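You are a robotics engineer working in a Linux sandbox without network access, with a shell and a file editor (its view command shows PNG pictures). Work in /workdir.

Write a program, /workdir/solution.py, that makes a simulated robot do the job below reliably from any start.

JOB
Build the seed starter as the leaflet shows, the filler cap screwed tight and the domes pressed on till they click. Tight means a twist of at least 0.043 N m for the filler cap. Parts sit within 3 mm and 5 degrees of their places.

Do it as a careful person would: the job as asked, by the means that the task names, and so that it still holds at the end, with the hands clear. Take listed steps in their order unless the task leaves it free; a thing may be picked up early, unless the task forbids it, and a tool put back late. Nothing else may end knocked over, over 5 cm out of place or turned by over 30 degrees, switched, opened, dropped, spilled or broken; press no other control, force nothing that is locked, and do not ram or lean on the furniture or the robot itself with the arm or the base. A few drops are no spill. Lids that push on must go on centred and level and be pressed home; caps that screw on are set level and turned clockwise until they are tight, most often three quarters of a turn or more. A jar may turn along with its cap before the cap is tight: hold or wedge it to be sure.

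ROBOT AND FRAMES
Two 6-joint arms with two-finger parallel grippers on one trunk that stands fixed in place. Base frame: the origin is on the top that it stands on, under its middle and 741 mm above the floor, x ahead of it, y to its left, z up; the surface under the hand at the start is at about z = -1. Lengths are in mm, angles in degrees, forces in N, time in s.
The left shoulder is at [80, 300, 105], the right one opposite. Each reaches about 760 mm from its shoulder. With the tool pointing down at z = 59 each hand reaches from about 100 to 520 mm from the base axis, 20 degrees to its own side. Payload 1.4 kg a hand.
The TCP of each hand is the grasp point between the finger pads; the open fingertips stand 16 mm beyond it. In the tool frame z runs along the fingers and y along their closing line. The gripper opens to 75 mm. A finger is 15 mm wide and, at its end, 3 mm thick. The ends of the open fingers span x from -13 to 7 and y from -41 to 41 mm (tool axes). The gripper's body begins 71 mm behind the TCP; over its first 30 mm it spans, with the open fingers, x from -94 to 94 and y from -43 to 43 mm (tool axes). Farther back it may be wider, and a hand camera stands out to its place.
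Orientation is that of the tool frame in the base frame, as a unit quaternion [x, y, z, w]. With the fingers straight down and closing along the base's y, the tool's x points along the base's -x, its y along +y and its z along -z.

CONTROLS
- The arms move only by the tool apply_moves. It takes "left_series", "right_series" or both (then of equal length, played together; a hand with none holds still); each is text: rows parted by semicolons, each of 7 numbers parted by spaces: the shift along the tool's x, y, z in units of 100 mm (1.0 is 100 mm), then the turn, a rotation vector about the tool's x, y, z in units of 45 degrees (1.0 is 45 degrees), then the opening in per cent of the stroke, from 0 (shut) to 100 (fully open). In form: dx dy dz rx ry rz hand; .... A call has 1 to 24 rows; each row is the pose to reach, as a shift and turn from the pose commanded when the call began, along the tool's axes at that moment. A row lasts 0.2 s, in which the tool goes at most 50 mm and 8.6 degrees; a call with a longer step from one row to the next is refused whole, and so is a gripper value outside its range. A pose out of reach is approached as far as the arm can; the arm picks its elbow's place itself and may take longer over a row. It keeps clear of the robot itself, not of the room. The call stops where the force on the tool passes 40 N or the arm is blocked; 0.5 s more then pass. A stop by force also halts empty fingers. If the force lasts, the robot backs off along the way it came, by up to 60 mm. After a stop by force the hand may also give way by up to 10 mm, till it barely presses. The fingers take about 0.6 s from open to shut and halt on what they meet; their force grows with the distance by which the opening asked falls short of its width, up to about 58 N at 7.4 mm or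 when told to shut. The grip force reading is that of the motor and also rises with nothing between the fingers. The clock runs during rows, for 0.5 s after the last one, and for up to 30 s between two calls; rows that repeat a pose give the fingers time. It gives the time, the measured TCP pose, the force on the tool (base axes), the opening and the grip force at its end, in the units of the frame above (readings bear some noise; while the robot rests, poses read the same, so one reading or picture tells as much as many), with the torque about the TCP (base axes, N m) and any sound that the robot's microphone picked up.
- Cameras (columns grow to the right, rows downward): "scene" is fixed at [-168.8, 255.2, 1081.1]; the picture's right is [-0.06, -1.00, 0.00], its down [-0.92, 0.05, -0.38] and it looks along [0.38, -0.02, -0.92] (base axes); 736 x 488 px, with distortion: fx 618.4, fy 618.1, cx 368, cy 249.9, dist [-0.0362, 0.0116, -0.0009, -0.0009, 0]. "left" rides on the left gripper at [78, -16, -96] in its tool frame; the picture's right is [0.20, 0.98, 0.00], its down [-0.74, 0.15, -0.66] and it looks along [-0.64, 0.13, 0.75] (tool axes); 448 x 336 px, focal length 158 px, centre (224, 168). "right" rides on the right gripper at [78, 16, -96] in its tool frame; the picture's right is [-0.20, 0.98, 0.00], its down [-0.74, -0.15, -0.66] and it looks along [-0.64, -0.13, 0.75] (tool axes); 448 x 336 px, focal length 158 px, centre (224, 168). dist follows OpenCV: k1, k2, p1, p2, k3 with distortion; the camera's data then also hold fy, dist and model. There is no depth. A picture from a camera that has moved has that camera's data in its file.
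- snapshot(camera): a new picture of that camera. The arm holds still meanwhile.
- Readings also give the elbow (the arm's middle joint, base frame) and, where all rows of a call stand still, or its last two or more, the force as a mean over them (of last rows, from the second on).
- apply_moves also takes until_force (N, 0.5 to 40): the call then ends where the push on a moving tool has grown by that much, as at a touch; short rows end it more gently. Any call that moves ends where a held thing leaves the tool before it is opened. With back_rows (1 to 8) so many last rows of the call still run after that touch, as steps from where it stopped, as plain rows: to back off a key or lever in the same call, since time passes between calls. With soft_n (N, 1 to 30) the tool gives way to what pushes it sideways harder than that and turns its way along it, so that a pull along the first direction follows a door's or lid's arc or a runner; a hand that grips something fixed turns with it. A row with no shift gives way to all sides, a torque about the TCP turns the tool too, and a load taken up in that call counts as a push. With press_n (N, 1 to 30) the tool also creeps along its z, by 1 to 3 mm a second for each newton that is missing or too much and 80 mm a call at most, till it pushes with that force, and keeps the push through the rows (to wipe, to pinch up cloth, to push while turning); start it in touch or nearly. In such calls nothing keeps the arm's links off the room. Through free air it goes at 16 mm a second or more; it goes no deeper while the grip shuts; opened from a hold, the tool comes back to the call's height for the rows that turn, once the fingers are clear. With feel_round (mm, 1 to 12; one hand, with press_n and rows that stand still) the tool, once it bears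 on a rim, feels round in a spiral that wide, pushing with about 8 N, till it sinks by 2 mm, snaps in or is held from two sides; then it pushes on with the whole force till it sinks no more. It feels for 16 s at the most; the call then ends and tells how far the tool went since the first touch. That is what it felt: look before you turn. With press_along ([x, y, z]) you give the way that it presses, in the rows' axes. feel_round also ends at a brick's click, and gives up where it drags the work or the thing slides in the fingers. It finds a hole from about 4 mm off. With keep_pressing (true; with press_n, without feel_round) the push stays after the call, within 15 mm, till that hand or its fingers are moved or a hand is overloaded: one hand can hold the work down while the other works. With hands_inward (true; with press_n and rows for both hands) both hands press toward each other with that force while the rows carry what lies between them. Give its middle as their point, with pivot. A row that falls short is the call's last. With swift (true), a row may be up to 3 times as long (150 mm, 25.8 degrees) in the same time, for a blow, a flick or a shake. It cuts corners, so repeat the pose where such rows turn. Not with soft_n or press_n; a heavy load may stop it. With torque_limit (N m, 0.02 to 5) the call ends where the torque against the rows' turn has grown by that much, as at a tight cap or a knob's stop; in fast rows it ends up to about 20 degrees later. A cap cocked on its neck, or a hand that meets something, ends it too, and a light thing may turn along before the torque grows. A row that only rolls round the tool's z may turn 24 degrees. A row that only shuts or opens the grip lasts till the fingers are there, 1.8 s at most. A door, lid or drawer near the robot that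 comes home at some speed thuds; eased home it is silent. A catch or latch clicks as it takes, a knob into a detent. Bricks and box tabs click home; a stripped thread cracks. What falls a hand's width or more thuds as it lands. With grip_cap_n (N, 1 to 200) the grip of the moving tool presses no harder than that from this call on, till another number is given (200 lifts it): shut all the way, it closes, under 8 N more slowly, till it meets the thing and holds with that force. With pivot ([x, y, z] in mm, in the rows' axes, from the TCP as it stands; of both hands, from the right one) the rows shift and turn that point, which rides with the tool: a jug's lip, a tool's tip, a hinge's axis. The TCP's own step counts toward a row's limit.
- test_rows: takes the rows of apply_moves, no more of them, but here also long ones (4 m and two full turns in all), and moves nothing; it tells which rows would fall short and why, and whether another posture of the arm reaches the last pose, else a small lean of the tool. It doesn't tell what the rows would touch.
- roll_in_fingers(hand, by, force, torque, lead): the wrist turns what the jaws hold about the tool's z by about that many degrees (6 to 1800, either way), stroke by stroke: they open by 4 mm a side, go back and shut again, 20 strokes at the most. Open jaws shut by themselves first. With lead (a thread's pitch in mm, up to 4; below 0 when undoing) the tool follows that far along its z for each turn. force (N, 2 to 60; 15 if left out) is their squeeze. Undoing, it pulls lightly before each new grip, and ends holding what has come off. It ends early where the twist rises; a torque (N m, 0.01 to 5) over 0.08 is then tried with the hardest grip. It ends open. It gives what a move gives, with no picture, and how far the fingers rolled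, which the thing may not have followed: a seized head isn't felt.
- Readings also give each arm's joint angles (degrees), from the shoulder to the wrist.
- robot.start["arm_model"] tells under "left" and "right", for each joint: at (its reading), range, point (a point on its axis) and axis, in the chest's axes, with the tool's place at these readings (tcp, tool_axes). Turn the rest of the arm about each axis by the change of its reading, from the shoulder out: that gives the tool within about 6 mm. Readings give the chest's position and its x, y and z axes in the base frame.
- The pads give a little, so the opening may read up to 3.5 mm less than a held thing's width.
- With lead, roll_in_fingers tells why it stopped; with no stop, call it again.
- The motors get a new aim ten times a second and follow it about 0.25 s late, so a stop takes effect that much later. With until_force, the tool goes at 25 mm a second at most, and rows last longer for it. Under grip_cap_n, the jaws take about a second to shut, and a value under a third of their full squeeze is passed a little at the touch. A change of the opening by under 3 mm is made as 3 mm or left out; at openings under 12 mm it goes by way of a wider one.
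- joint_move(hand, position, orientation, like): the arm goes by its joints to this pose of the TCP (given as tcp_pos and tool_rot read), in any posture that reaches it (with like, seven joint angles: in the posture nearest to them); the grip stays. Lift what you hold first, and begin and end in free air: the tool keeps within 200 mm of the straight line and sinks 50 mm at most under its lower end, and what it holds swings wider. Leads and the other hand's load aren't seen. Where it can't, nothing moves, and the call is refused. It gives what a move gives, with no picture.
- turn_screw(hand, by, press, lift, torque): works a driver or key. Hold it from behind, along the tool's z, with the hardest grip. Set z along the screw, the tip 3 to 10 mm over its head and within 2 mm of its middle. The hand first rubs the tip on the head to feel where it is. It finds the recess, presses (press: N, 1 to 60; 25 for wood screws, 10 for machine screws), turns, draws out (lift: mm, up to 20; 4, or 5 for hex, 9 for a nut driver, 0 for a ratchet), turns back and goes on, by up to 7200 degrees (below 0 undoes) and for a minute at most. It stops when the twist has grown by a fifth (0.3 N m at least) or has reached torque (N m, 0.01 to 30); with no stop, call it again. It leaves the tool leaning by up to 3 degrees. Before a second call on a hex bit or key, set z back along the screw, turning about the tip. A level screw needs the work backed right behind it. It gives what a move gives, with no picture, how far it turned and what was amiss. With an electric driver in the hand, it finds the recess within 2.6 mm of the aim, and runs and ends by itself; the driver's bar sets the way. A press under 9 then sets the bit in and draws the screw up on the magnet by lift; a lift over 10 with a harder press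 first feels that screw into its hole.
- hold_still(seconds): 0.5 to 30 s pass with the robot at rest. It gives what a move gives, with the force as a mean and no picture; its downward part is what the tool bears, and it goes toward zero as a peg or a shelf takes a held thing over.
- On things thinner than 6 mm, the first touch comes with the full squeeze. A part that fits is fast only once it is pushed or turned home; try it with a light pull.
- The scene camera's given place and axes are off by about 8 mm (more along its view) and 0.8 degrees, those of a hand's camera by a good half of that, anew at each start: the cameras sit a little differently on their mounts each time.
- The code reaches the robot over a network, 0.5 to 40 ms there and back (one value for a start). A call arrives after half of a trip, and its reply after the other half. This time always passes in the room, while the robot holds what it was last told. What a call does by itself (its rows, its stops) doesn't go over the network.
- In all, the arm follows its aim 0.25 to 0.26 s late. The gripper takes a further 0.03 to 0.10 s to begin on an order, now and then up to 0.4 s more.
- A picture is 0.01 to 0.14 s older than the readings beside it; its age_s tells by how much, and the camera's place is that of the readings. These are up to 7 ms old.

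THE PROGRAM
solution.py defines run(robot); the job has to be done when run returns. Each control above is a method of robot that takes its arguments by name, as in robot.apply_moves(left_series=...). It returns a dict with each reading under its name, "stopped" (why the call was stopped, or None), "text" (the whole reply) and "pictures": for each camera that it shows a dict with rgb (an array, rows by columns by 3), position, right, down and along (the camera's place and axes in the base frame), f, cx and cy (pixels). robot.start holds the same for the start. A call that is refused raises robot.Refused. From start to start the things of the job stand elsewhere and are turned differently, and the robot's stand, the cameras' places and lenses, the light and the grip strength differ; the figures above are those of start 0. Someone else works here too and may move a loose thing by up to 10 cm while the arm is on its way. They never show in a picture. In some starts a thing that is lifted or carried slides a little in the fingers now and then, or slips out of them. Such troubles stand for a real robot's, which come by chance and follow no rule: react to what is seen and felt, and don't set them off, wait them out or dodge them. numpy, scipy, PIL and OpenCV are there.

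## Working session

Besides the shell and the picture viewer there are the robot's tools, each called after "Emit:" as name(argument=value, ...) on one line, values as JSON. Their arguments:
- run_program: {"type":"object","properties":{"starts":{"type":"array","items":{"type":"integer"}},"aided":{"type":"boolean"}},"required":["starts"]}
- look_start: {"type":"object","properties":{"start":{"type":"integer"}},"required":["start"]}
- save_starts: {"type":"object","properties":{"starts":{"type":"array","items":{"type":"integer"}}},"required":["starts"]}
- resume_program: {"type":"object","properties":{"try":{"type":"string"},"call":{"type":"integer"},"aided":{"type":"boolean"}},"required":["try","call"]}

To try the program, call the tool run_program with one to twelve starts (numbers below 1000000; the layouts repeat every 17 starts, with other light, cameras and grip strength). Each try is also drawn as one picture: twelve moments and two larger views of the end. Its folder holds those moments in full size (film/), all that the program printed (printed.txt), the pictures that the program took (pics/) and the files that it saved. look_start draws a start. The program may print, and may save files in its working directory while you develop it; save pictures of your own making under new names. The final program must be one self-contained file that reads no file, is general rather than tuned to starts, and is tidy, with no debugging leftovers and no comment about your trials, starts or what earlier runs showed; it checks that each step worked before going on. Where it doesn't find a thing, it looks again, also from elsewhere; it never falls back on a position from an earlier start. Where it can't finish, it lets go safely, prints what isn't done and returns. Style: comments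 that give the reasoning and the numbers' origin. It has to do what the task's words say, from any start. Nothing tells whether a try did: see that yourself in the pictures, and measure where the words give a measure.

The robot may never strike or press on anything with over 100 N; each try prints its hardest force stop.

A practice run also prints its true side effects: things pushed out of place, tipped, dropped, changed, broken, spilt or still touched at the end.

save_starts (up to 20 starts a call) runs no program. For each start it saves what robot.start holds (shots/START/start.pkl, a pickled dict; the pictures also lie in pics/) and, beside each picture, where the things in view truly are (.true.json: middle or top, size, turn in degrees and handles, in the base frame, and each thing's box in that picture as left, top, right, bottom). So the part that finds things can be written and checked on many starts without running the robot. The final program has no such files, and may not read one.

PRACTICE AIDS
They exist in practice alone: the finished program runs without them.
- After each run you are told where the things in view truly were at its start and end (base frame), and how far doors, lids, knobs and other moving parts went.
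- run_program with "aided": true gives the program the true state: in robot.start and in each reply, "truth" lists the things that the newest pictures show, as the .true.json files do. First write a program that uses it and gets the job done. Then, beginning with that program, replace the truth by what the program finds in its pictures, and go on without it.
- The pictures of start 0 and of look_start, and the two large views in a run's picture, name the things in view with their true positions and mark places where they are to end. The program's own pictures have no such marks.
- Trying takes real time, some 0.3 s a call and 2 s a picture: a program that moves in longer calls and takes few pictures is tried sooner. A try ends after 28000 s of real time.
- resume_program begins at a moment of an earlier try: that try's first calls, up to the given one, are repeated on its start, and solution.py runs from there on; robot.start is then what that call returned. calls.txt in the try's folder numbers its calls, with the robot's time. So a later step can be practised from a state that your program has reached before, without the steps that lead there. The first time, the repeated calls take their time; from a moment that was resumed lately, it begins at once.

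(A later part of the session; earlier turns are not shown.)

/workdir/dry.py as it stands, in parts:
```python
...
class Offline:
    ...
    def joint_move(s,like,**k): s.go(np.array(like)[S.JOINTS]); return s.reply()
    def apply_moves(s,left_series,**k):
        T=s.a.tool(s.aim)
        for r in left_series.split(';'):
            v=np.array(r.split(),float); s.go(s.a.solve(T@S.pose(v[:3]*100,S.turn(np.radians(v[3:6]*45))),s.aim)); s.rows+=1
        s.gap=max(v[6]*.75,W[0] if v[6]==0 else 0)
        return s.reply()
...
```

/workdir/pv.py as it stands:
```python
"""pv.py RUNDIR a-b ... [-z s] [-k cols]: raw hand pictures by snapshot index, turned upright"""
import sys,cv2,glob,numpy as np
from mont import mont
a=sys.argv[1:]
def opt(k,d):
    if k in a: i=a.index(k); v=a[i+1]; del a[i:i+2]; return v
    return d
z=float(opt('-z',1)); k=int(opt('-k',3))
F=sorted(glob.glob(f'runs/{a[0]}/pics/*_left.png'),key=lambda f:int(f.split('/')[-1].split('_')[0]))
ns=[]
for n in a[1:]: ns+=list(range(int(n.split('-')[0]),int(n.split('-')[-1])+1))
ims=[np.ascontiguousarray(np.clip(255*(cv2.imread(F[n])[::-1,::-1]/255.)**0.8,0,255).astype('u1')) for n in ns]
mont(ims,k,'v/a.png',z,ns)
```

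View /workdir/v/a.png

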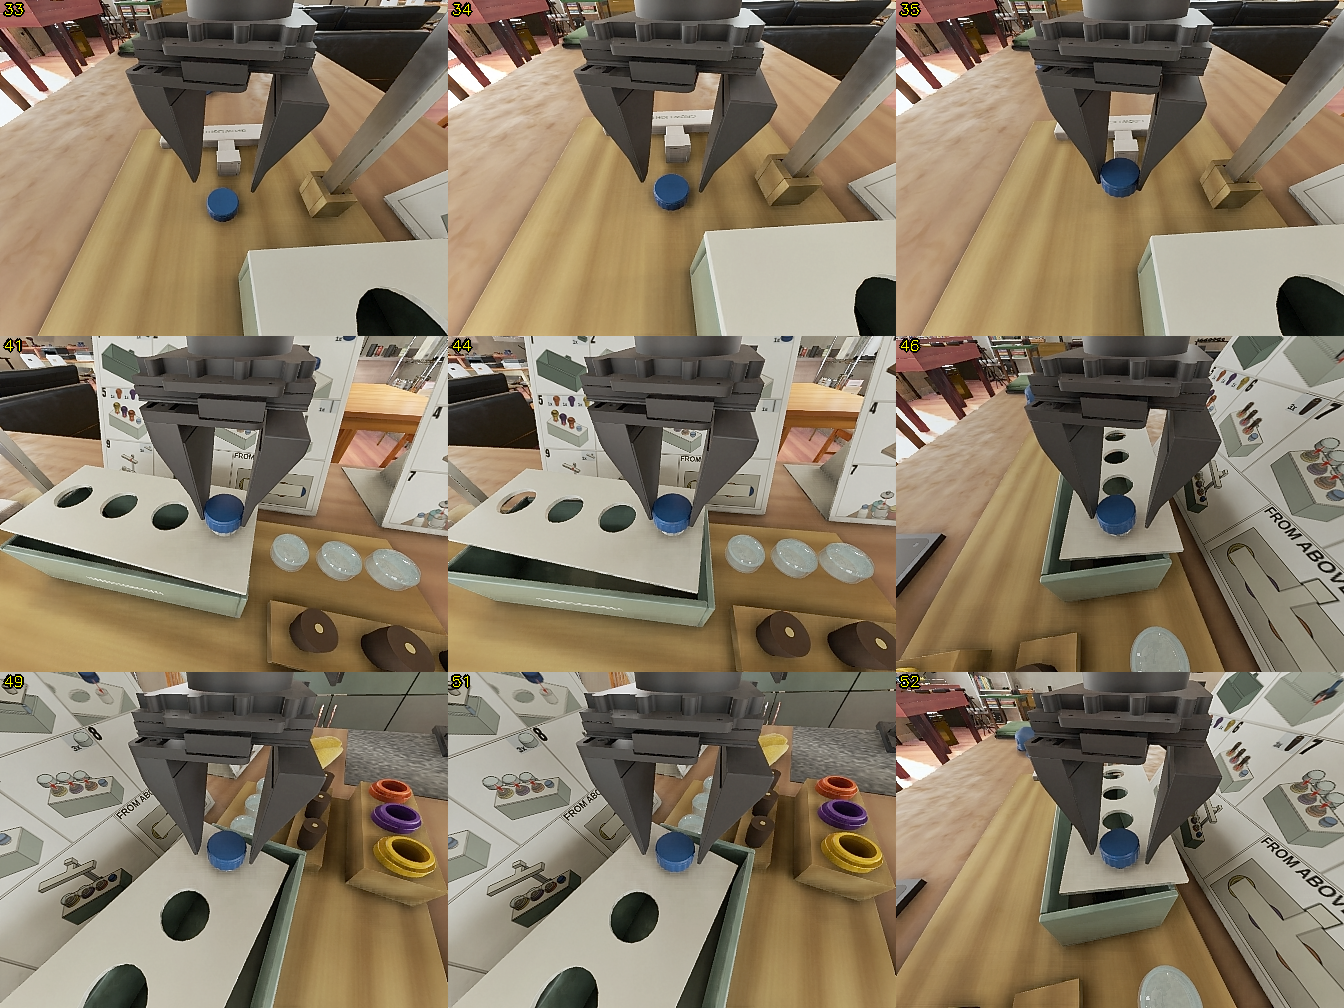

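```bash
cd /workdir && python pv.py 046_start71 36-41 -k 2 -z 1.5; sed -n 108,131p runs/046_start71/calls.txt | tr '\n' ';' | sed 's/apply_moves/m/g'; cat src/e_move.py
```

```text
108 181.0 s m;109 181.0 s snapshot;110 183.6 s m;111 183.6 s snapshot;112 186.2 s m;113 188.5 s m;114 190.9 s m;115 190.9 s snapshot;116 196.4 s m;117 196.5 s snapshot;118 199.0 s m;119 199.0 s snapshot;120 201.3 s m;121 203.0 s m;122 204.8 s m;123 206.5 s m;124 208.2 s m;125 210.0 s m;126 211.7 s m;127 213.4 s m;128 213.4 s snapshot;129 215.7 s m;130 217.6 s m;131 217.6 s snapshot;# ---------------------------------------------------------------- moving about

DOWN = np.diag([-1.0, 1, -1])
SHOULDER, ELBOW = 1, 2
TUCKED = (-15, 105, 70, 90)  # the four middle joints with the hand drawn in and raised
# From small steps of each joint in free air: the least that it moves once it
# slips, and the scatter of where it then stops (degrees).
LEAST_STEP = np.array([0.3, 0.35, 0.7, 0.2, 0.2, 0.3])
SCATTER = np.array([0.12, 0.2, 0.25, 0.12, 0.08, 0.15])


def hand_pose(point, heading=0, tilt=0):
    """A tool pose in a part's axes. At heading 0 the fingers close along x and the
    camera is in front; tilt swings the fingertips from straight down toward the back."""
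    return pose(point, rz(90 + heading) @ ry(-tilt) @ DOWN)


def eased(n):
    """n fractions of a way, setting off and arriving gently."""
    return (1 - np.cos(np.pi * np.arange(1, n + 1) / n)) / 2


class Mover:
    """Moves the hand in the world's axes. Joint angles here are the true ones, not the readings."""

    def __init__(self, robot):
        self.arm = Arm(robot)
        self.world = World(self.arm)

    @property
    def held(self):
        return next((part for part in self.world.parts.values() if part.parent == HAND), None)

    def solve(self, T, seed=None):
        return self.arm.solve(inv(self.world.stand()) @ T, seed)

    def room(self, q):
        return -np.inf if q is None else self.arm.room(q - self.world.joint_error(q, 0))

    def reach(self, T, seed=None, strict=True):
        """Joint angles for a pose. High up the wrist cannot point straight down, so it may lean outward there."""
        side = unit(np.cross(T[:3, 3] - self.arm.points[0], Z))
        lean = 0
        while lean < 20 and (q := self.solve(nudged(T, np.r_[0, 0, 0, side * np.radians(lean)]), seed)) is not None:
            if self.room(q) > 1.8:
                return q
            lean += max(0.2, 0.6 * (2 - self.room(q)))
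        if strict:
            raise Trouble("the pose is out of reach")
        return None

    def extent(self):
        """Points all over the hand and what it holds, in tool axes."""
        points = hand_points(self.arm.gap)
        if self.held:
            points = np.vstack([points, carry(self.held.place, self.held.points * self.world.scale)])
        return points

    def clearance(self, tools, points, ignore=()):
        """For each tool pose, how far its points are from everything that stands about."""
        world = self.world
        P = np.concatenate([carry(T, points) for T in tools])
        on_board = carry(inv(world.where(world.board)), P)
        # The leaflet leans back behind the board. The robot's camera pole is wider at its foot, as wide as the arm's.
        leaflet = np.maximum(0.89 * (112 * world.scale + 0.51 * on_board[:, 2] - on_board[:, 1]), on_board[:, 2] - 280)
        pole = norm(P[:, :2])
        feet = np.minimum(pole - 70, norm(P[:, :2] - self.arm.points[0, :2]) - 45)
        # A part that is lost may well be near where it was.
        kit = world.gaps(P, [part for part in world.parts.values() if not part.in_hand and part not in ignore])
        d = np.min([kit, leaflet, pole - 30, np.maximum(feet, P[:, 2] - 110)], 0)
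        return np.minimum(d.reshape(len(tools), -1).min(1), 40)

    def aim_for(self, q, way):
        lead = self.arm.lag(q, way)
        return q - self.world.joint_error(q, lead) + lead

    def follow(self, path, free=True, rest=2, **options):
        """Go through joint angles, one a row. A joint that need not move keeps its aim, and so stays stuck."""
        arm = self.arm
        if not arm.aim_known:
            arm.retake(arm.q)
        before, at, aim, aims = arm.q, self.world.joints(), arm.aim, []
        run = np.zeros(6)  # how far each joint has gone since it last turned back
        for q in path:
            step = np.where(np.abs(q - at) > 0.02, q - at, 0)
            run, at = np.where(step * run < 0, 0, run) + step, at + step
            aim = np.where(step != 0, self.aim_for(at, np.sign(run)), aim)
            aims.append(aim)
        arm.send(aims + [aim] * rest, **options)
        if free:
            arm.learn_lag(before, np.sign(run) * (np.abs(run) > 1.3 * LEAST_STEP))

    def glide(self, goal, step=6.0, free=True):
        """Move the tool in a straight line, by about step mm a row."""
        start, q = self.world.tool(), self.world.joints()
        d = offset(goal, start)
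        path = []
        for t in eased(3 + int(max(norm(d[:3]), 200 * norm(d[3:])) / step)):
            q = self.reach(nudged(start, t * d), q)
            path.append(q)
        self.follow(path, free)

    def lifted(self, q, degrees, joint):
        """Joint angles with the hand raised by one joint or, with none given, straight up by 5 mm a degree."""
        if joint is not None or not degrees:
            return q - degrees * (np.arange(6) == joint)
        higher = self.reach(raised(self.world.stand() @ self.arm.tool(q), 5 * degrees), q, strict=False)
        return q if higher is None else higher

    def route(self, q0, q1, margin):
        """The straight way in the joints, with the hand raised wherever something is near. None if that fails.
        The shoulder alone raises it highest, but also swings it outward, so other ways are tried next."""
        stand, points = self.world.stand(), self.extent()

        def clear(angles):
            # Height counts as well, since something may have been put in the way unseen.
            tools = [stand @ self.arm.tool(q) for q in angles]
            return np.c_[self.clearance(tools, points), [carry(T, points)[:, 2].min() / 3 for T in tools]]

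        n = 3 + int(np.abs((q1 - q0) / [2.5, 2.5, 2.5, 4, 4, 6]).max())
        line = np.linspace(q0, q1, n)
        unraised = clear(line)
        ramp = 4 * np.arange(n)[:, None]
        need = np.minimum(margin, np.minimum(unraised[0] + ramp, unraised[-1] + ramp[::-1]))
        least = need - np.clip(need / 2, 1, 8)
        for joint in (SHOULDER, None, ELBOW):
            lift, have = np.zeros(n), unraised.copy()
            while (low := np.flatnonzero((have < need).any(1))).size and lift.max() < 50:
                lift[low] += 2
                have[low] = clear([self.lifted(line[i], lift[i], joint) for i in low])
            # One smooth arch over all the humps, with a leg up to it and a leg down from it.
            for _ in range(n * n):
                lift[1:-1] = np.maximum(lift[1:-1], (lift[:-2] + lift[2:]) / 2)
            stops = [(0, up) for up in np.arange(0, lift[1] + 0.1, 2)] + list(enumerate(lift))[1:-1]
            stops += [(n - 1, up) for up in np.arange(0, lift[-2] + 0.1, 2)[::-1]]
            path = np.array([self.lifted(line[i], up, joint) for i, up in stops])
            if (clear(path) > least[[i for i, _ in stops]]).all() and min(map(self.room, path[1:])) > 0:
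                note('route by', joint) if joint != SHOULDER else 0  # dev
                return path
        return None

    def travel(self, goal, margin=22):
        """Take the hand to a pose in free air, round whatever is in the way."""
        q0, q1 = self.world.joints(), self.reach(goal)
        path = self.route(q0, q1, margin)
        if path is None:
            note('route tucked')  # dev
            # Drawn in and raised, the hand passes in front of the tallest things.
            stops = [q0, *(np.r_[q[0], TUCKED, q[5]] for q in (q0, q1)), q1]
            legs = [self.route(a, b, margin) for a, b in zip(stops, stops[1:])]
            if any(leg is None for leg in legs):
                raise Trouble("there is no free way")
            path = np.vstack(legs)
        far = np.r_[0, np.cumsum(norm(np.diff(path, axis=0) / [5, 5, 5, 6, 6, 6]) + 1e-6)]
        at = eased(3 + int(far[-1] * 1.1)) * far[-1]
        self.follow(np.array([np.interp(at, far, angles) for angles in path.T]).T)

    def settle(self, goal, point=(0, 0, 0), across=1.0, height=1.5, degrees=1.5, tries=8, short=0):
        """Bring a point of the tool to where it is at the goal, using as few joints as will do:
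        each one that moves adds its scatter. Returns whether it got within the tolerances.
        With short, it stops so much higher, on the arc along which a dip reaches the goal."""
        scaled = np.diag(1 / np.r_[across, across, height, np.radians(degrees) * np.ones(3)])
        if short:
            arc = self.arm.jacobian(self.world.joints(), point)[:, 1]
            scaled[:2, 2] = -arc[:2] / arc[2] / across
            goal = nudged(goal @ pose(point), short * arc / arc[2]) @ inv(pose(point))
        for left in range(tries, -1, -1):
            miss = scaled @ offset(goal @ pose(point), self.world.tool() @ pose(point))
            if np.abs(miss).max() < 1 or not left:
                return np.abs(miss).max() < 1
            q = self.world.joints()
            J = scaled @ self.arm.jacobian(q, point)
            options = []
            for chosen in np.indices([2] * 6).reshape(6, -1).T[1:]:
                step = np.linalg.lstsq(J * chosen, miss, rcond=None)[0] * chosen
                remains = (miss - J @ step) ** 2 + (J * J) @ (chosen * SCATTER ** 2)
                options.append(((remains ** 2).sum(), step))
            step = min(options, key=first_item)[1]
            # A step too small to break a joint loose is taken with a run-up.
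            run_up = np.sign(step) * 1.7 * LEAST_STEP * (np.abs(step) < 1.3 * LEAST_STEP)
            self.follow([q - run_up] * (3 if run_up.any() else 0) + [q + step])
            if np.abs(q + step - self.world.joints()).max() > 1.3:
                return False  # something is in the way

    def steps_for(self, shift, point, joints):
        """Steps of some joints that shift a point of the tool along as many world axes ({axis: mm}).
        The other joints stay stuck, so they add no scatter."""
        step = np.zeros(6)
        J = self.arm.jacobian(self.world.joints(), point)
        step[joints] = np.linalg.solve(J[np.ix_(list(shift), joints)], list(shift.values()))
        return step

    def dip(self, mm, point):
        """Lower a point of the tool by the shoulder alone."""
        q, step = self.world.joints(), self.steps_for({2: -mm}, point, [SHOULDER])
        self.follow([q + t * step for t in eased(5)], free=False)

    def push(self, force, point=(0, 0, 0), slide=(0, 0, 0), rows=4):
        """Lean on what the tool touches with a force (N, world axes) through a point of the tool, sliding
        by so many mm. Each joint's spring is wound up by its share, so the hand is not driven elsewhere."""
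        q, step = self.world.joints(), self.steps_for(dict(enumerate(slide)), point, [0, 1, 3])
        wound = np.degrees(self.arm.jacobian(q, point)[:3].T) @ force / 1000 / STIFFNESS
        lead = wound + self.arm.lag(q, np.where(step != 0, np.sign(step), np.clip(wound / 0.5, -1, 1)))
        aim = q + step - self.world.joint_error(q, lead) + lead
        self.arm.send([self.arm.aim + t * (aim - self.arm.aim) for t in [*eased(rows), 1]])

    def relax(self):
        self.push(np.zeros(3), rows=2)

    def fingers(self, opening, **options):
        self.arm.opening = np.clip(opening, 0, STROKE)
        self.arm.send([self.arm.aim] * 3, **options)
```

View /workdir/v/a.png

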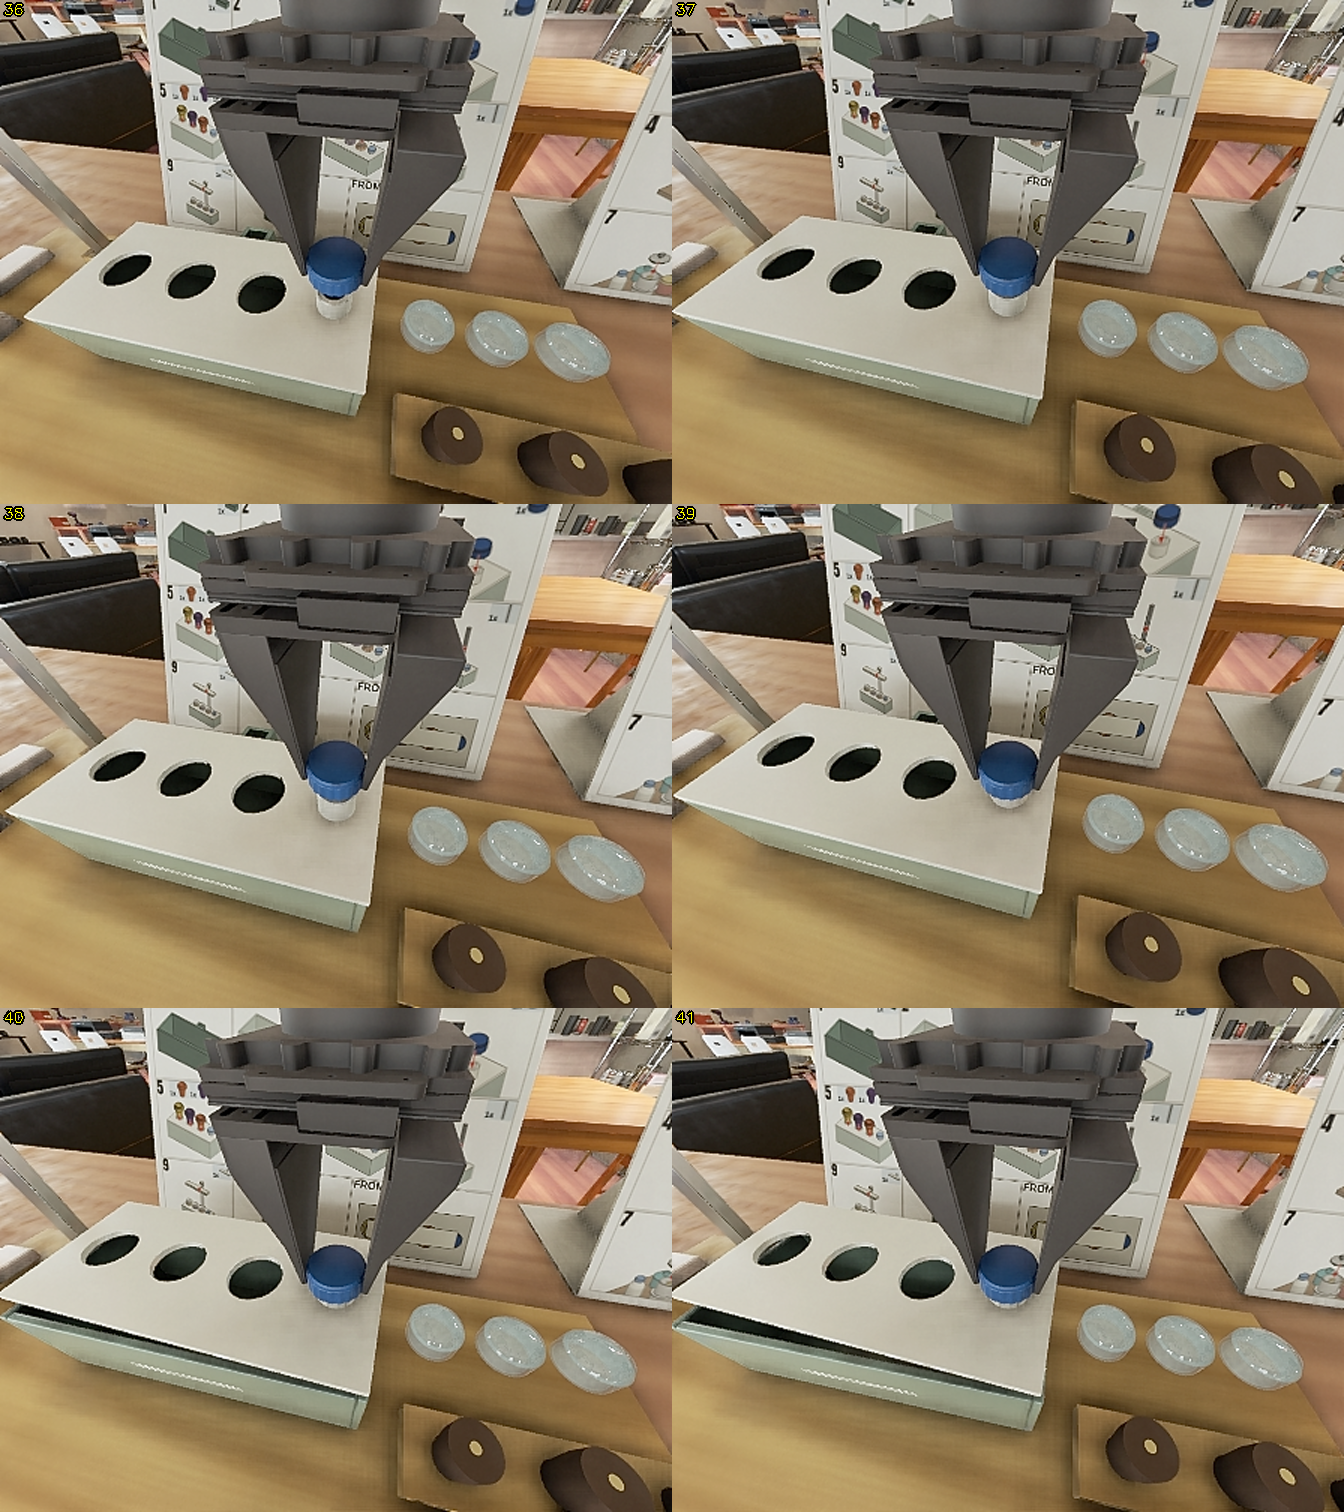

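```bash
cd /workdir && cat mk.sh final.sh n.sh; cat src/z_dev.py; for r in $(ls -d runs/0[2-4]*_start*); do [ -f $r/notes.txt ] && awk -v r=$r '/=====/{s=$0} s~/cap/ && /probe|lowered|pushed/{printf "%s ", $0; n++} END{if(n) print " <- " r}' $r/notes.txt; done | sed -E 's/\[[^]]*\]//g; s/ +/ /g' | cut -c1-200 | tail -70
```

```text
#!/bin/bash
# [RESUME="('run','step')"] [ONLY="['deck']"] mk.sh [extra files] : dev build
cd /workdir; (for f in src/[a-y]_*.py "$@" src/z_dev.py; do cat $f; echo; echo; done; echo "RESUME = ${RESUME:-None}"; echo "DROP = dict(${DROP})"; echo "ONLY = ${ONLY:-None}") > solution.py; python -m py_compile solution.py
#!/bin/bash
cd /workdir; python - <<'P'
import glob,re
src='\n\n\n'.join(open(f).read().strip('\n') for f in sorted(glob.glob('src/[a-y]_*.py')))+'\n'
src=''.join(l for l in src.splitlines(True) if not l.rstrip().endswith('# dev'))
src=re.sub(r'\n\n\n(?= )','\n\n',src)
open('solution.py','w').write(src)
P
python -m py_compile solution.py; grep -nE 'note\(|say\(|d6|tell\(' solution.py; wc -l solution.py
#!/bin/bash
# n.sh RUN step [grep -v pattern]
awk -v s="===== $2" 'index($0,"=====")&&!index($0,s){p=0} index($0,s){p=1} p' runs/$1/notes.txt | grep -Ev "${3:-zzzz}" | sed -E 's/ +/ /g; s/\[ /[/g; s/ \]/]/g; s/\. / /g; s/\.\]/]/g' | cut -c1-190


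# ---- development only
import pickle, time, traceback, zlib
np.set_printoptions(precision=1, suppress=True, linewidth=200)
LOG = []
NOTES = []
def note(*a):
    NOTES.append(f"[{len(LOG)}] " + " ".join(f"{x:.2f}" if isinstance(x, float) else str(x) for x in a))
def say(*a):
    note(*a); print(NOTES[-1])
def d6(d): return np.r_[d[:3], np.degrees(d[3:])]
class Recorder:
    def __init__(s, r):
        s.r = r; s.start = r.start; s.Refused = r.Refused
    def __getattr__(s, name):
        def call(**kw):
            o = getattr(s.r, name)(**kw)
            LOG.append(dict(name=name, kw=kw, o=o))
            extra = {k: v for k, v in o.items() if not k.startswith(('left_', 'right_', 'chest', 'left joints', 'right joints')) and k not in ('text', 'truth', 'pictures', 'clock', 'taken') and v is not None}
            if extra and name != 'test_rows': note('EXTRA', name, extra)
            return o
        return call
_look, _put, _loosen = World.look, World.put, World.loosen
FOCUS, EVENTS, INSIDE, KNOWN = [None], [], [0], {}
def _dev_put(w, part, parent, place, doubt):
    if not INSIDE[0] and LOG: EVENTS.append(('put', part.name, getattr(parent, 'name', parent), place.copy(), doubt))
    _put(w, part, parent, place, doubt)
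def _dev_loosen(w, part, doubt):
    if not INSIDE[0] and LOG: EVENTS.append(('loosen', part.name, doubt))
    _loosen(w, part, doubt)
World.put, World.loosen = _dev_put, _dev_loosen
def _dev_look(w, *a, **k):
    aim = w.arm.aim.copy(); lost = [n for n, p in w.parts.items() if p.lost]
    INSIDE[0] = 1; m = _look(w, *a, **k); INSIDE[0] = 0
    LOG[-1].update(events=EVENTS[:], watched=[p.name for p in a], kw=k, focus=FOCUS[0], lost=lost); EVENTS.clear()
    lay = w.layout(); e, o = w.expected_edges(lay); parts = list(lay)
    n = sum(x['name'] == 'snapshot' for x in LOG)
    LOG[-1].update(aim=aim, px=w.view.project(e[:, 0])[0].astype('f4'), camera=w.view.camera, scale=w.scale, tool=w.tool(), hidden=np.packbits(w.view.hidden),
                   state=np.array([0 if not p.seen else 2 if p.in_hand else 1 for p in parts] + [3])[o].astype('u1'), poses={p.name: T for p, T in lay.items()})
    bad = [f'{p.name}:{p.shown:.0f}/{p.edge_match:.2f}/{p.colour_match:.2f}' for p in parts[1:] if p.shown >= 20 and (not p.seen or p.in_hand)]
    tr = LOG[-1]['o'].get('truth'); more = []
    if tr:
        tr = tr['things'] if isinstance(tr, dict) else tr
        def true(p):
            if p not in lay: return None
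            c = carry(lay[p], p.box.mean(0) * w.scale) - w.errors[38] * Z
            if p.kind == 'deck': c[2] -= 3.9
            key = {'lamp': 'head'}.get(p.kind, p.kind)
            t = min((t for t in tr if t['name'].endswith(key) and 'centre' in t), key=lambda t: norm(t['centre'] - c), default=None)
            return t and (c - t['centre'], t)
        KNOWN.update({t['name']: t for t in tr if t['name'].endswith('tank')}); tr = tr + list(KNOWN.values())
        ref = true(w.parts['tank']); p = w.parts.get(FOCUS[0])
        if p in lay and true(p):
            e, t = true(p); more = ['| err', e - (ref[0] if ref else 0), 'true', *[int(v) for v in t['centre']], 'tilt', t['tilt'], 'yaw', int(t['yaw'])]
    note(f'look#{n}', float(m), *bad, *more)
    return m
World.look = _dev_look
_settle = Mover.settle
def _dev_settle(m, goal, point=(0, 0, 0), *a, **k):
    n = len(LOG); f = lambda: d6(offset(goal @ pose(point), m.world.tool() @ pose(point))); d0 = f()
    ok = _settle(m, goal, point, *a, **k)
    note('settle', ok, len(LOG) - n, d0, '->', f())
    return ok
Mover.settle = _dev_settle
STATES = {}
def _state(b):
    w, a = b.world, b.arm
    return pickle.dumps(dict(
        arm={k: v for k, v in vars(a).items() if k != 'robot'},
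        world={k: v for k, v in vars(w).items() if k not in ('arm', 'board', 'parts', 'view')},
        job={k: v for k, v in vars(b).items() if k not in ('arm', 'world', 'memo')},
        parts={n: ({k: v for k, v in vars(p).items() if k not in ('palette', 'solids', 'parent', 'box', 'points')}, getattr(p.parent, 'name', p.parent), {k: v for k, v in vars(p.palette).items() if k in ('own', 'other')}) for n, p in w.parts.items()}))
def _restore(b, blob):
    s = pickle.loads(blob); w = b.world
    vars(b.arm).update(s['arm']); vars(w).update(s['world']); vars(b).update(s['job'])
    for n, (v, parent, pal) in s['parts'].items():
        p = w.parts[n]; vars(p).update(v); p.parent = w.parts.get(parent, parent); vars(p.palette).update(pal)
if 'Builder' in globals():
    _survey, _fit = Builder.survey, Builder.fit
    def _dev_survey(b):
        if RESUME: _restore(b, zlib.decompress(SAVED[1][RESUME[1]][1])); b.skip = True
        else: _survey(b)
    def _dev_fit(b, name, *a):
        if RESUME and name == RESUME[1]: b.skip = False
        if getattr(b, 'skip', False) or (ONLY and not any(o in name for o in ONLY)): return
        if name not in STATES: STATES[name] = (BASE + len(LOG), zlib.compress(_state(b)))
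        FOCUS[0] = name; note('=====', name, 'call', BASE + len(LOG))
        return _fit(b, name, *a)
    Builder.survey, Builder.fit = _dev_survey, _dev_fit
_insert, _follow = Builder.insert, Mover.follow
def _dev_insert(b, part, *a):
    b.drop = DROP.pop(part.name, None)
    if b.drop == 'any': b.drop = abs(b.arm.q[0] * 1000) % 1 * 0.7 + 0.1; say('dropping', part.name, b.drop)
    return _insert(b, part, *a)
def _dev_follow(b, path, *a, **k):
    share, b.drop = getattr(b, 'drop', None), None
    if share is None: return _follow(b, path, *a, **k)
    _follow(b, path[:int(share * len(path)) + 1]); b.open_by(12); b.fingers(0)
    raise Slipped('let fall for practice')
Builder.insert, Mover.follow = _dev_insert, _dev_follow
_do = Builder.do
FAILED = set()
def _dev_do(b, name, parent, spot):
    if parent not in FAILED and _do(b, name, parent, spot): return True
    FAILED.add(name)
    return bool(ONLY) and not b.held
Builder.do = _dev_do
_run = run
def run(robot):
    global SAVED, BASE
    t = time.time(); r = Recorder(robot); BASE = 0
    if RESUME:
        SAVED = pickle.load(open(f'/workdir/runs/{RESUME[0]}/state.pkl', 'rb')); r.start = SAVED[0]; BASE = SAVED[1][RESUME[1]][0]
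    try: _run(r)
    except Exception: say(' | '.join(l.strip().replace('File "solution.py", ', '') for l in traceback.format_exc().split('\n') if l[:4] != '    ' and '_dev' not in l)[-500:])
    finally:
        print(len(LOG), 'calls', sum(x['name'] == 'snapshot' for x in LOG), 'pics', round(time.time() - t), 's', 'cpu', round(time.process_time()))
        if type(robot).__name__ != 'Offline':
            pickle.dump((r.start, LOG), open('log.pkl', 'wb')); open('notes.txt', 'w').write('\n'.join(NOTES) + '\n')
            pickle.dump((r.start, STATES), open('state.pkl', 'wb'))
 probe -1.28 probe -4.27 lowered -7.73 <- runs/021_start25
 probe -2.35 probe -1.81 probe -1.06 probe -2.64 probe -2.39 probe -4.49 lowered -6.01 <- runs/021_start28
 probe -0.48 probe -2.03 probe -2.06 probe -6.39 lowered -0.53 <- runs/022_start24
 probe -1.81 probe -4.19 lowered -0.60 <- runs/022_start26
 probe -4.23 lowered -0.52 <- runs/022_start27
 probe -5.13 lowered 1.63 pushed 1.57 <- runs/022_start30
 probe -4.07 lowered -0.49 <- runs/022_start31
 probe -3.26 lowered -0.31 <- runs/022_start32
 probe -1.88 probe -6.60 lowered 0.26 <- runs/022_start33
 probe -5.62 lowered 0.52 <- runs/023_start26
 probe -4.81 lowered 0.90 <- runs/023_start27
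 probe -1.63 probe -2.47 probe -3.02 lowered 0.16 <- runs/023_start29
 probe -5.64 lowered 0.01 <- runs/023_start32
 probe -1.86 probe -2.93 lowered -0.85 <- runs/025_start36
 probe -5.72 lowered 0.84 <- runs/025_start37
 probe -7.25 lowered 0.02 <- runs/025_start38
 probe -7.02 lowered -0.26 <- runs/025_start39
 probe -3.91 lowered -0.13 <- runs/025_start40
 probe -5.40 lowered 0.37 <- runs/025_start41
 probe -5.14 lowered -0.19 <- runs/025_start42
 probe -6.91 lowered 1.21 <- runs/025_start45
 probe -5.91 lowered -0.30 <- runs/027_start43
 probe -5.59 lowered 0.10 <- runs/027_start44
 probe -6.63 lowered 0.49 <- runs/027_start46
 probe -2.87 lowered 4.97 pushed -0.96 <- runs/027_start48
 probe -6.23 lowered -0.19 <- runs/027_start49
 probe -6.12 lowered 0.13 <- runs/027_start50
 probe -3.54 lowered 0.94 <- runs/027_start51
 probe -7.35 lowered -0.11 <- runs/027_start52
 probe -4.21 lowered -0.42 <- runs/035_start53
 probe -5.54 lowered 1.10 <- runs/035_start54
 probe -3.08 lowered -1.35 <- runs/035_start55
 probe -2.10 probe -1.78 probe -7.45 lowered -0.11 <- runs/035_start56
 probe -1.88 probe -2.51 probe -3.74 lowered 0.71 <- runs/035_start57
 probe -3.08 lowered 0.05 <- runs/035_start58
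 probe -4.77 lowered 0.71 <- runs/035_start59
 probe -3.20 lowered -1.03 <- runs/035_start60
 probe -5.06 lowered 0.94 <- runs/035_start61
 probe -2.15 probe -2.68 probe -4.52 lowered 0.92 <- runs/035_start62
 probe -1.50 probe -6.77 lowered 1.04 <- runs/035_start63
 probe -3.37 lowered 1.14 <- runs/035_start64
 probe -1.92 probe -4.93 lowered -0.13 <- runs/043_start40
 probe -6.47 lowered -0.28 <- runs/043_start42
 probe -5.26 lowered 0.74 <- runs/043_start45
```

```bash
cd /workdir && ONLY="['pump','deck','cap']" ./mk.sh && tail -3 solution.py; nproc
```

```text
RESUME = None
DROP = dict()
ONLY = ['pump','deck','cap']
2
```

Emit:
run_program(starts=[71,66,67], aided=true)

```text
start 71: the program ran to its end; ended at 291 s after 166 calls; force stops 0; side effects: none; picture: runs/047_start71/film.png
truly, at the start (base frame, mm): mini pump middle [167.0, 602.0, 30.0], turned -83.0 degrees; pod deck middle [200.0, 425.0, 15.0], turned -83.0 degrees; yellow pod basket middle [210.0, 249.0, 28.0], turned -83.0 degrees; peat pellet middle [300.0, 260.0, 27.0], turned -83.0 degrees; purple pod basket middle [218.0, 187.0, 28.0], turned -83.0 degrees; peat pellet middle [307.0, 198.0, 27.0], turned -83.0 degrees; peat pellet middle [315.0, 136.0, 27.0], turned -83.0 degrees; lamp mast middle [356.0, 625.0, 95.0], turned -83.0 degrees; lamp head middle [251.0, 702.0, 13.0], turned -173.0 degrees; filler cap middle [252.0, 613.0, 7.0], turned -83.0 degrees; pod dome middle [389.0, 271.0, 14.0], turned -83.0 degrees; pod dome middle [397.0, 209.0, 14.0], turned -83.0 degrees; pod dome middle [404.0, 147.0, 14.0], turned -83.0 degrees; planter tank middle [346.0, 443.0, 35.0], turned -83.0 degrees; potting board middle [283.0, 435.0, 15.0], turned -83.0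 degrees; seed starter leaflet middle [557.0, 442.0, 124.0], turned -83.0 degrees
truly, at the end (base frame, mm): mini pump middle [345.0, 359.0, 36.0], turned -83.0 degrees; pod deck middle [335.0, 441.0, 79.0], turned -83.0 degrees; yellow pod basket middle [210.0, 249.0, 28.0], turned -83.0 degrees; peat pellet middle [300.0, 260.0, 27.0], turned -83.0 degrees; purple pod basket middle [218.0, 187.0, 28.0], turned -83.0 degrees; peat pellet middle [307.0, 198.0, 27.0], turned -83.0 degrees; orange pod basket middle [225.0, 125.0, 28.0], turned -83.0 degrees; lamp mast middle [356.0, 625.0, 95.0], turned -83.0 degrees; lamp head middle [251.0, 702.0, 13.0], turned -173.0 degrees; filler cap middle [345.0, 352.0, 90.0], turned -56.0 degrees; pod dome middle [389.0, 271.0, 14.0], turned -83.0 degrees; pod dome middle [397.0, 209.0, 14.0], turned -83.0 degrees; pod dome middle [404.0, 147.0, 14.0], turned -83.0 degrees; linen napkin middle [367.0, -80.0, 8.0], its own corners [[387.0, -63.0, -8.0], [415.0, -158.0, -6.0], [435.0, -150.0, 12.0], [364.0, 54.0, -8.0]], 28% lying open; guest tray leaflet middle [616.0, -79.0, 124.0], turned -83.0 degrees; planter tank middle [346.0, 443.0, 35.0], turned -83.0 degrees
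The seed starter is built.
166 calls 41 pics 465 s cpu 25

start 66: the program ran to its end; ended at 317 s after 183 calls; force stops 0; side effects: none; picture: runs/047_start66/film.png
truly, at the start (base frame, mm): mini pump middle [223.0, 526.0, 39.0], turned -92.0 degrees; pod deck middle [227.0, 342.0, 24.0], turned -92.0 degrees; yellow pod basket middle [208.0, 164.0, 37.0], turned -92.0 degrees; peat pellet middle [300.0, 160.0, 37.0], turned -92.0 degrees; purple pod basket middle [206.0, 100.0, 37.0], turned -92.0 degrees; peat pellet middle [298.0, 96.0, 37.0], turned -92.0 degrees; orange pod basket middle [203.0, 36.0, 37.0], turned -92.0 degrees; peat pellet middle [295.0, 33.0, 37.0], turned -92.0 degrees; lamp mast middle [416.0, 518.0, 105.0], turned -92.0 degrees; lamp head middle [323.0, 612.0, 22.0], turned 178.0 degrees; filler cap middle [310.0, 523.0, 16.0], turned -92.0 degrees; pod dome middle [392.0, 156.0, 24.0], turned -92.0 degrees; pod dome middle [390.0, 93.0, 24.0], turned -92.0 degrees; pod dome middle [387.0, 29.0, 24.0], turned -92.0 degrees; planter tank middle [377.0, 336.0, 45.0], turned -92.0 degrees; potting board middle [312.0, 339.0, 24.0], turned -92.0 degrees
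truly, at the end (base frame, mm): pod deck middle [365.0, 336.0, 90.0], turned -93.0 degrees; yellow pod basket middle [209.0, 164.0, 37.0], turned -92.0 degrees; peat pellet middle [300.0, 160.0, 37.0], turned -92.0 degrees; purple pod basket middle [206.0, 100.0, 37.0], turned -92.0 degrees; peat pellet middle [298.0, 96.0, 37.0], turned -92.0 degrees; orange pod basket middle [203.0, 36.0, 37.0], turned -92.0 degrees; peat pellet middle [295.0, 33.0, 37.0], turned -92.0 degrees; lamp mast middle [416.0, 518.0, 105.0], turned -92.0 degrees; lamp head middle [323.0, 612.0, 22.0], turned 178.0 degrees; filler cap middle [361.0, 244.0, 101.0], turned 28.0 degrees; pod dome middle [392.0, 156.0, 24.0], turned -92.0 degrees; pod dome middle [390.0, 93.0, 24.0], turned -92.0 degrees; pod dome middle [387.0, 29.0, 24.0], turned -92.0 degrees; guest tray leaflet middle [559.0, -222.0, 132.0], turned -92.0 degrees; linen napkin middle [313.0, -183.0, 16.0], its own corners [[335.0, -170.0, 0.0], [348.0, -268.0, 3.0], [369.0, -263.0, 21.0], [331.0, -51.0, 0.0]], 28% lying open; planter tank middle [377.0, 336.0, 45.0], turned -92.0 degrees
The seed starter is built.
183 calls 43 pics 479 s cpu 26

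start 67: the program ran to its end; ended at 274 s after 154 calls; force stops 0; side effects: none; picture: runs/047_start67/film.png
truly, at the start (base frame, mm): mini pump middle [200.0, 587.0, 35.0], turned -87.0 degrees; pod deck middle [220.0, 399.0, 19.0], turned -87.0 degrees; yellow pod basket middle [217.0, 215.0, 33.0], turned -87.0 degrees; peat pellet middle [311.0, 219.0, 32.0], turned -87.0 degrees; peat pellet middle [314.0, 154.0, 32.0], turned -87.0 degrees; peat pellet middle [317.0, 89.0, 32.0], turned -87.0 degrees; lamp mast middle [398.0, 596.0, 103.0], turned -87.0 degrees; lamp head middle [295.0, 684.0, 17.0], turned -177.0 degrees; filler cap middle [289.0, 591.0, 11.0], turned -87.0 degrees; pod dome middle [405.0, 224.0, 19.0], turned -87.0 degrees; pod dome middle [408.0, 158.0, 19.0], turned -87.0 degrees; pod dome middle [411.0, 93.0, 19.0], turned -87.0 degrees; planter tank middle [374.0, 406.0, 40.0], turned -87.0 degrees; potting board middle [308.0, 403.0, 20.0], turned -87.0 degrees; seed starter leaflet middle [578.0, 378.0, 127.0], turned -90.0 degrees; linen napkin middle [352.0, -117.0, 11.0], its own corners [[373.0, -101.0, -5.0], [395.0, -198.0, -3.0], [415.0, -192.0, 15.0], [359.0, 17.0, -5.0]], 28% lying open
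truly, at the end (base frame, mm): pod deck middle [362.0, 405.0, 87.0], turned -88.0 degrees; peat pellet middle [311.0, 219.0, 32.0], turned -87.0 degrees; purple pod basket middle [220.0, 150.0, 33.0], turned -87.0 degrees; orange pod basket middle [223.0, 84.0, 33.0], turned -87.0 degrees; peat pellet middle [317.0, 89.0, 32.0], turned -87.0 degrees; lamp mast middle [398.0, 596.0, 103.0], turned -87.0 degrees; lamp head middle [295.0, 684.0, 17.0], turned -177.0 degrees; filler cap middle [366.0, 311.0, 98.0], turned 46.0 degrees; pod dome middle [405.0, 224.0, 19.0], turned -87.0 degrees; pod dome middle [408.0, 158.0, 19.0], turned -87.0 degrees; pod dome middle [411.0, 93.0, 19.0], turned -87.0 degrees; linen napkin middle [352.0, -117.0, 11.0], its own corners [[373.0, -101.0, -5.0], [395.0, -198.0, -3.0], [415.0, -192.0, 15.0], [359.0, 17.0, -5.0]], 28% lying open; guest tray leaflet middle [601.0, -134.0, 127.0], turned -87.0 degrees; planter tank middle [374.0, 406.0, 40.0], turned -87.0 degrees; potting board middle [308.0, 403.0, 20.0], turned -87.0 degrees; blue shorts middle [210.0, 995.0, 20.0], its own corners (two of the hem, then the upper outer ends) [[132.0, 1019.0, -4.0], [308.0, 1035.0, -4.0], [199.0, 989.0, 15.0], [188.0, 1019.0, 22.0]], the middle of its top edge [137.0, 1031.0, 19.0], 21% lying open
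The seed starter is built.
154 calls 41 pics 439 s cpu 25
```

```bash
cd /workdir && cp src_v46/final.txt solution.py; ./n.sh 047_start71 cap 'turn |^\S+ at ' | head -50; for s in 66 67; do ./n.sh 047_start$s cap | grep -E 'probe|lowered|pushed|cap \['; done
```

```text
[81] ===== cap call 81
[81] grip [-60.9 32.7 87.4 60.7 91 20.3]
[83] look#27 0.88 | err [1.7 1.5 -0.2] true 252 613 7 tilt 0 yaw -83
[85] look#28 0.87 | err [1.8 1.4 -0.2] true 252 613 7 tilt 0 yaw -83
[85] settle True 0 [-0 -0.1 0 0.3 -0 -0.2] -> [-0 -0.1 0 0.3 -0 -0.2]
[86] settle True 0 [-0.3 -0.8 -1.1 0.2 0.1 0] -> [-0.3 -0.8 -1.1 0.2 0.1 0]
[89] realign cap 0.26 0.00 1.25 [0.4 3.4 0.4 -4.4 0.5 -1.9]
[89] look#29 0.88 cap:37/0.92/0.95 | err [1.7 1.1 0.2] true 251 613 35 tilt 1 yaw -83
[89] in hand [1.5 -0.4 -1.8 0.7 2.1 -0] 32.00
[91] look#30 0.89 cap:36/0.91/0.98 | err [-1.5 0.3 -0.1] true 344 351 123 tilt 2 yaw -158
[93] look#31 0.89 cap:36/0.95/0.97 | err [-1.5 0.2 0.3] true 348 352 108 tilt 3 yaw -158
[95] settle True 2 [-1.3 0.7 -6.9 0.2 -0.4 -0.3] -> [-0.3 -0.3 -8.2 -0.1 0 0.8]
[96] look#32 0.88 cap:36/0.95/0.98 | err [-1.4 0.2 -0.5] true 347 353 110 tilt 4 yaw -159
[104] settle False 8 [-0.4 -0.3 -8.1 -0.1 -0.2 0.8] -> [-0.2 -0.3 -8.2 -0.5 -0.1 -1.6]
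[106] look#33 0.90 cap:36/0.95/0.98 | err [-1.6 0.7 0.1] true 347 352 97 tilt 1 yaw -157
[106] probe -4.38 [-0.5 1.1 1.1]
[107] lowered 1.28 [-3.1 0.1 4.1]
[113] look#34 0.86 | err [-0.8 0.7 -0.9] true 345 352 95 tilt 0 yaw 116
[115] settle True 1 [-1.5 -0.9 -1.6 -0.4 0.5 -0.3] -> [-0.8 -0.2 -1.5 0 0.6 2]
[123] look#35 0.84 | err [-1.5 0.4 1.5] true 346 352 93 tilt 0 yaw -24
[123] cap [94.9 -0.2 24.6] 0.00 False
[126] look#36 0.86 | err [-1.1 -0.1 0.7] true 346 352 93 tilt 0 yaw -24
[128] settle True 1 [-0.4 -1.2 -0.2 0.1 0.1 -0.1] -> [-0.4 -0.2 -0.2 0.5 0.2 1.1]
[136] realign cap 1.17 1.35 1.43 [-0.5 0.6 -1.5 4 1.6 0.8]
[136] look#37 0.85 | err [-1.2 0.5 0.4] true 346 351 92 tilt 0 yaw -162
[136] cap [95.3 -0.1 22.4] 0.00 False
[139] look#38 0.85 | err [-1.3 0.3 0.2] true 346 351 92 tilt 0 yaw -162
[141] settle True 1 [-1.4 1.3 -0.5 -0.3 0.2 -0.1] -> [-0.9 -0.8 -0.5 -0.7 0.1 1.1]
[149] realign cap 1.19 1.35 1.42 [0.6 -0.4 -2.5 2.1 1.7 2.1]
[149] look#39 0.85 | err [-1.3 0.3 0.1] true 346 351 91 tilt 0 yaw 60
[149] cap [95.4 -0 21] 0.01 False
[152] look#40 0.86 | err [-1.3 0.4 0.2] true 346 351 91 tilt 0 yaw 60
[156] settle True 3 [-1.2 1 -0.6 -0.1 0.4 -0.2] -> [0 0.1 -0.3 -0.2 -0.3 2.6]
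[164] realign cap 1.17 1.32 1.39 [-0.3 -0.5 -2.2 2.5 1.4 0.5]
[164] look#41 0.83 | err [-0.7 -0.5 -0.2] true 345 352 90 tilt 0 yaw -56
[164] cap [95.5 -0 19.5] 0.01 True
[98] probe -1.68 [-3.3 0.3 0.2]
[113] probe -7.21 [-4.9 2 -2.9]
[114] lowered 0.20 [-4.2 1.9 1.4]
[129] cap [95.2 -0.1 22.9] 0.00 False
[144] cap [95.2 -0.1 21.7] 0.00 False
[158] cap [95 -0.4 20.1] 2.86 False
[168] cap [95 -0.4 20.7] 2.03 True
[181] cap [95 -0.3 19.7] 2.04 True
[87] probe -2.29 [-2.4 -1.9 4.4]
[99] probe -4.76 [-1.1 -1.3 1.3]
[100] lowered -0.88 [0.2 0.8 2.2]
[116] cap [94.8 -0 23.2] 0.00 False
[129] cap [95.1 0 21.5] 0.01 False
[142] cap [95.3 -0 20] 0.01 False
[152] cap [95.3 0.1 19.5] 0.03 True
```

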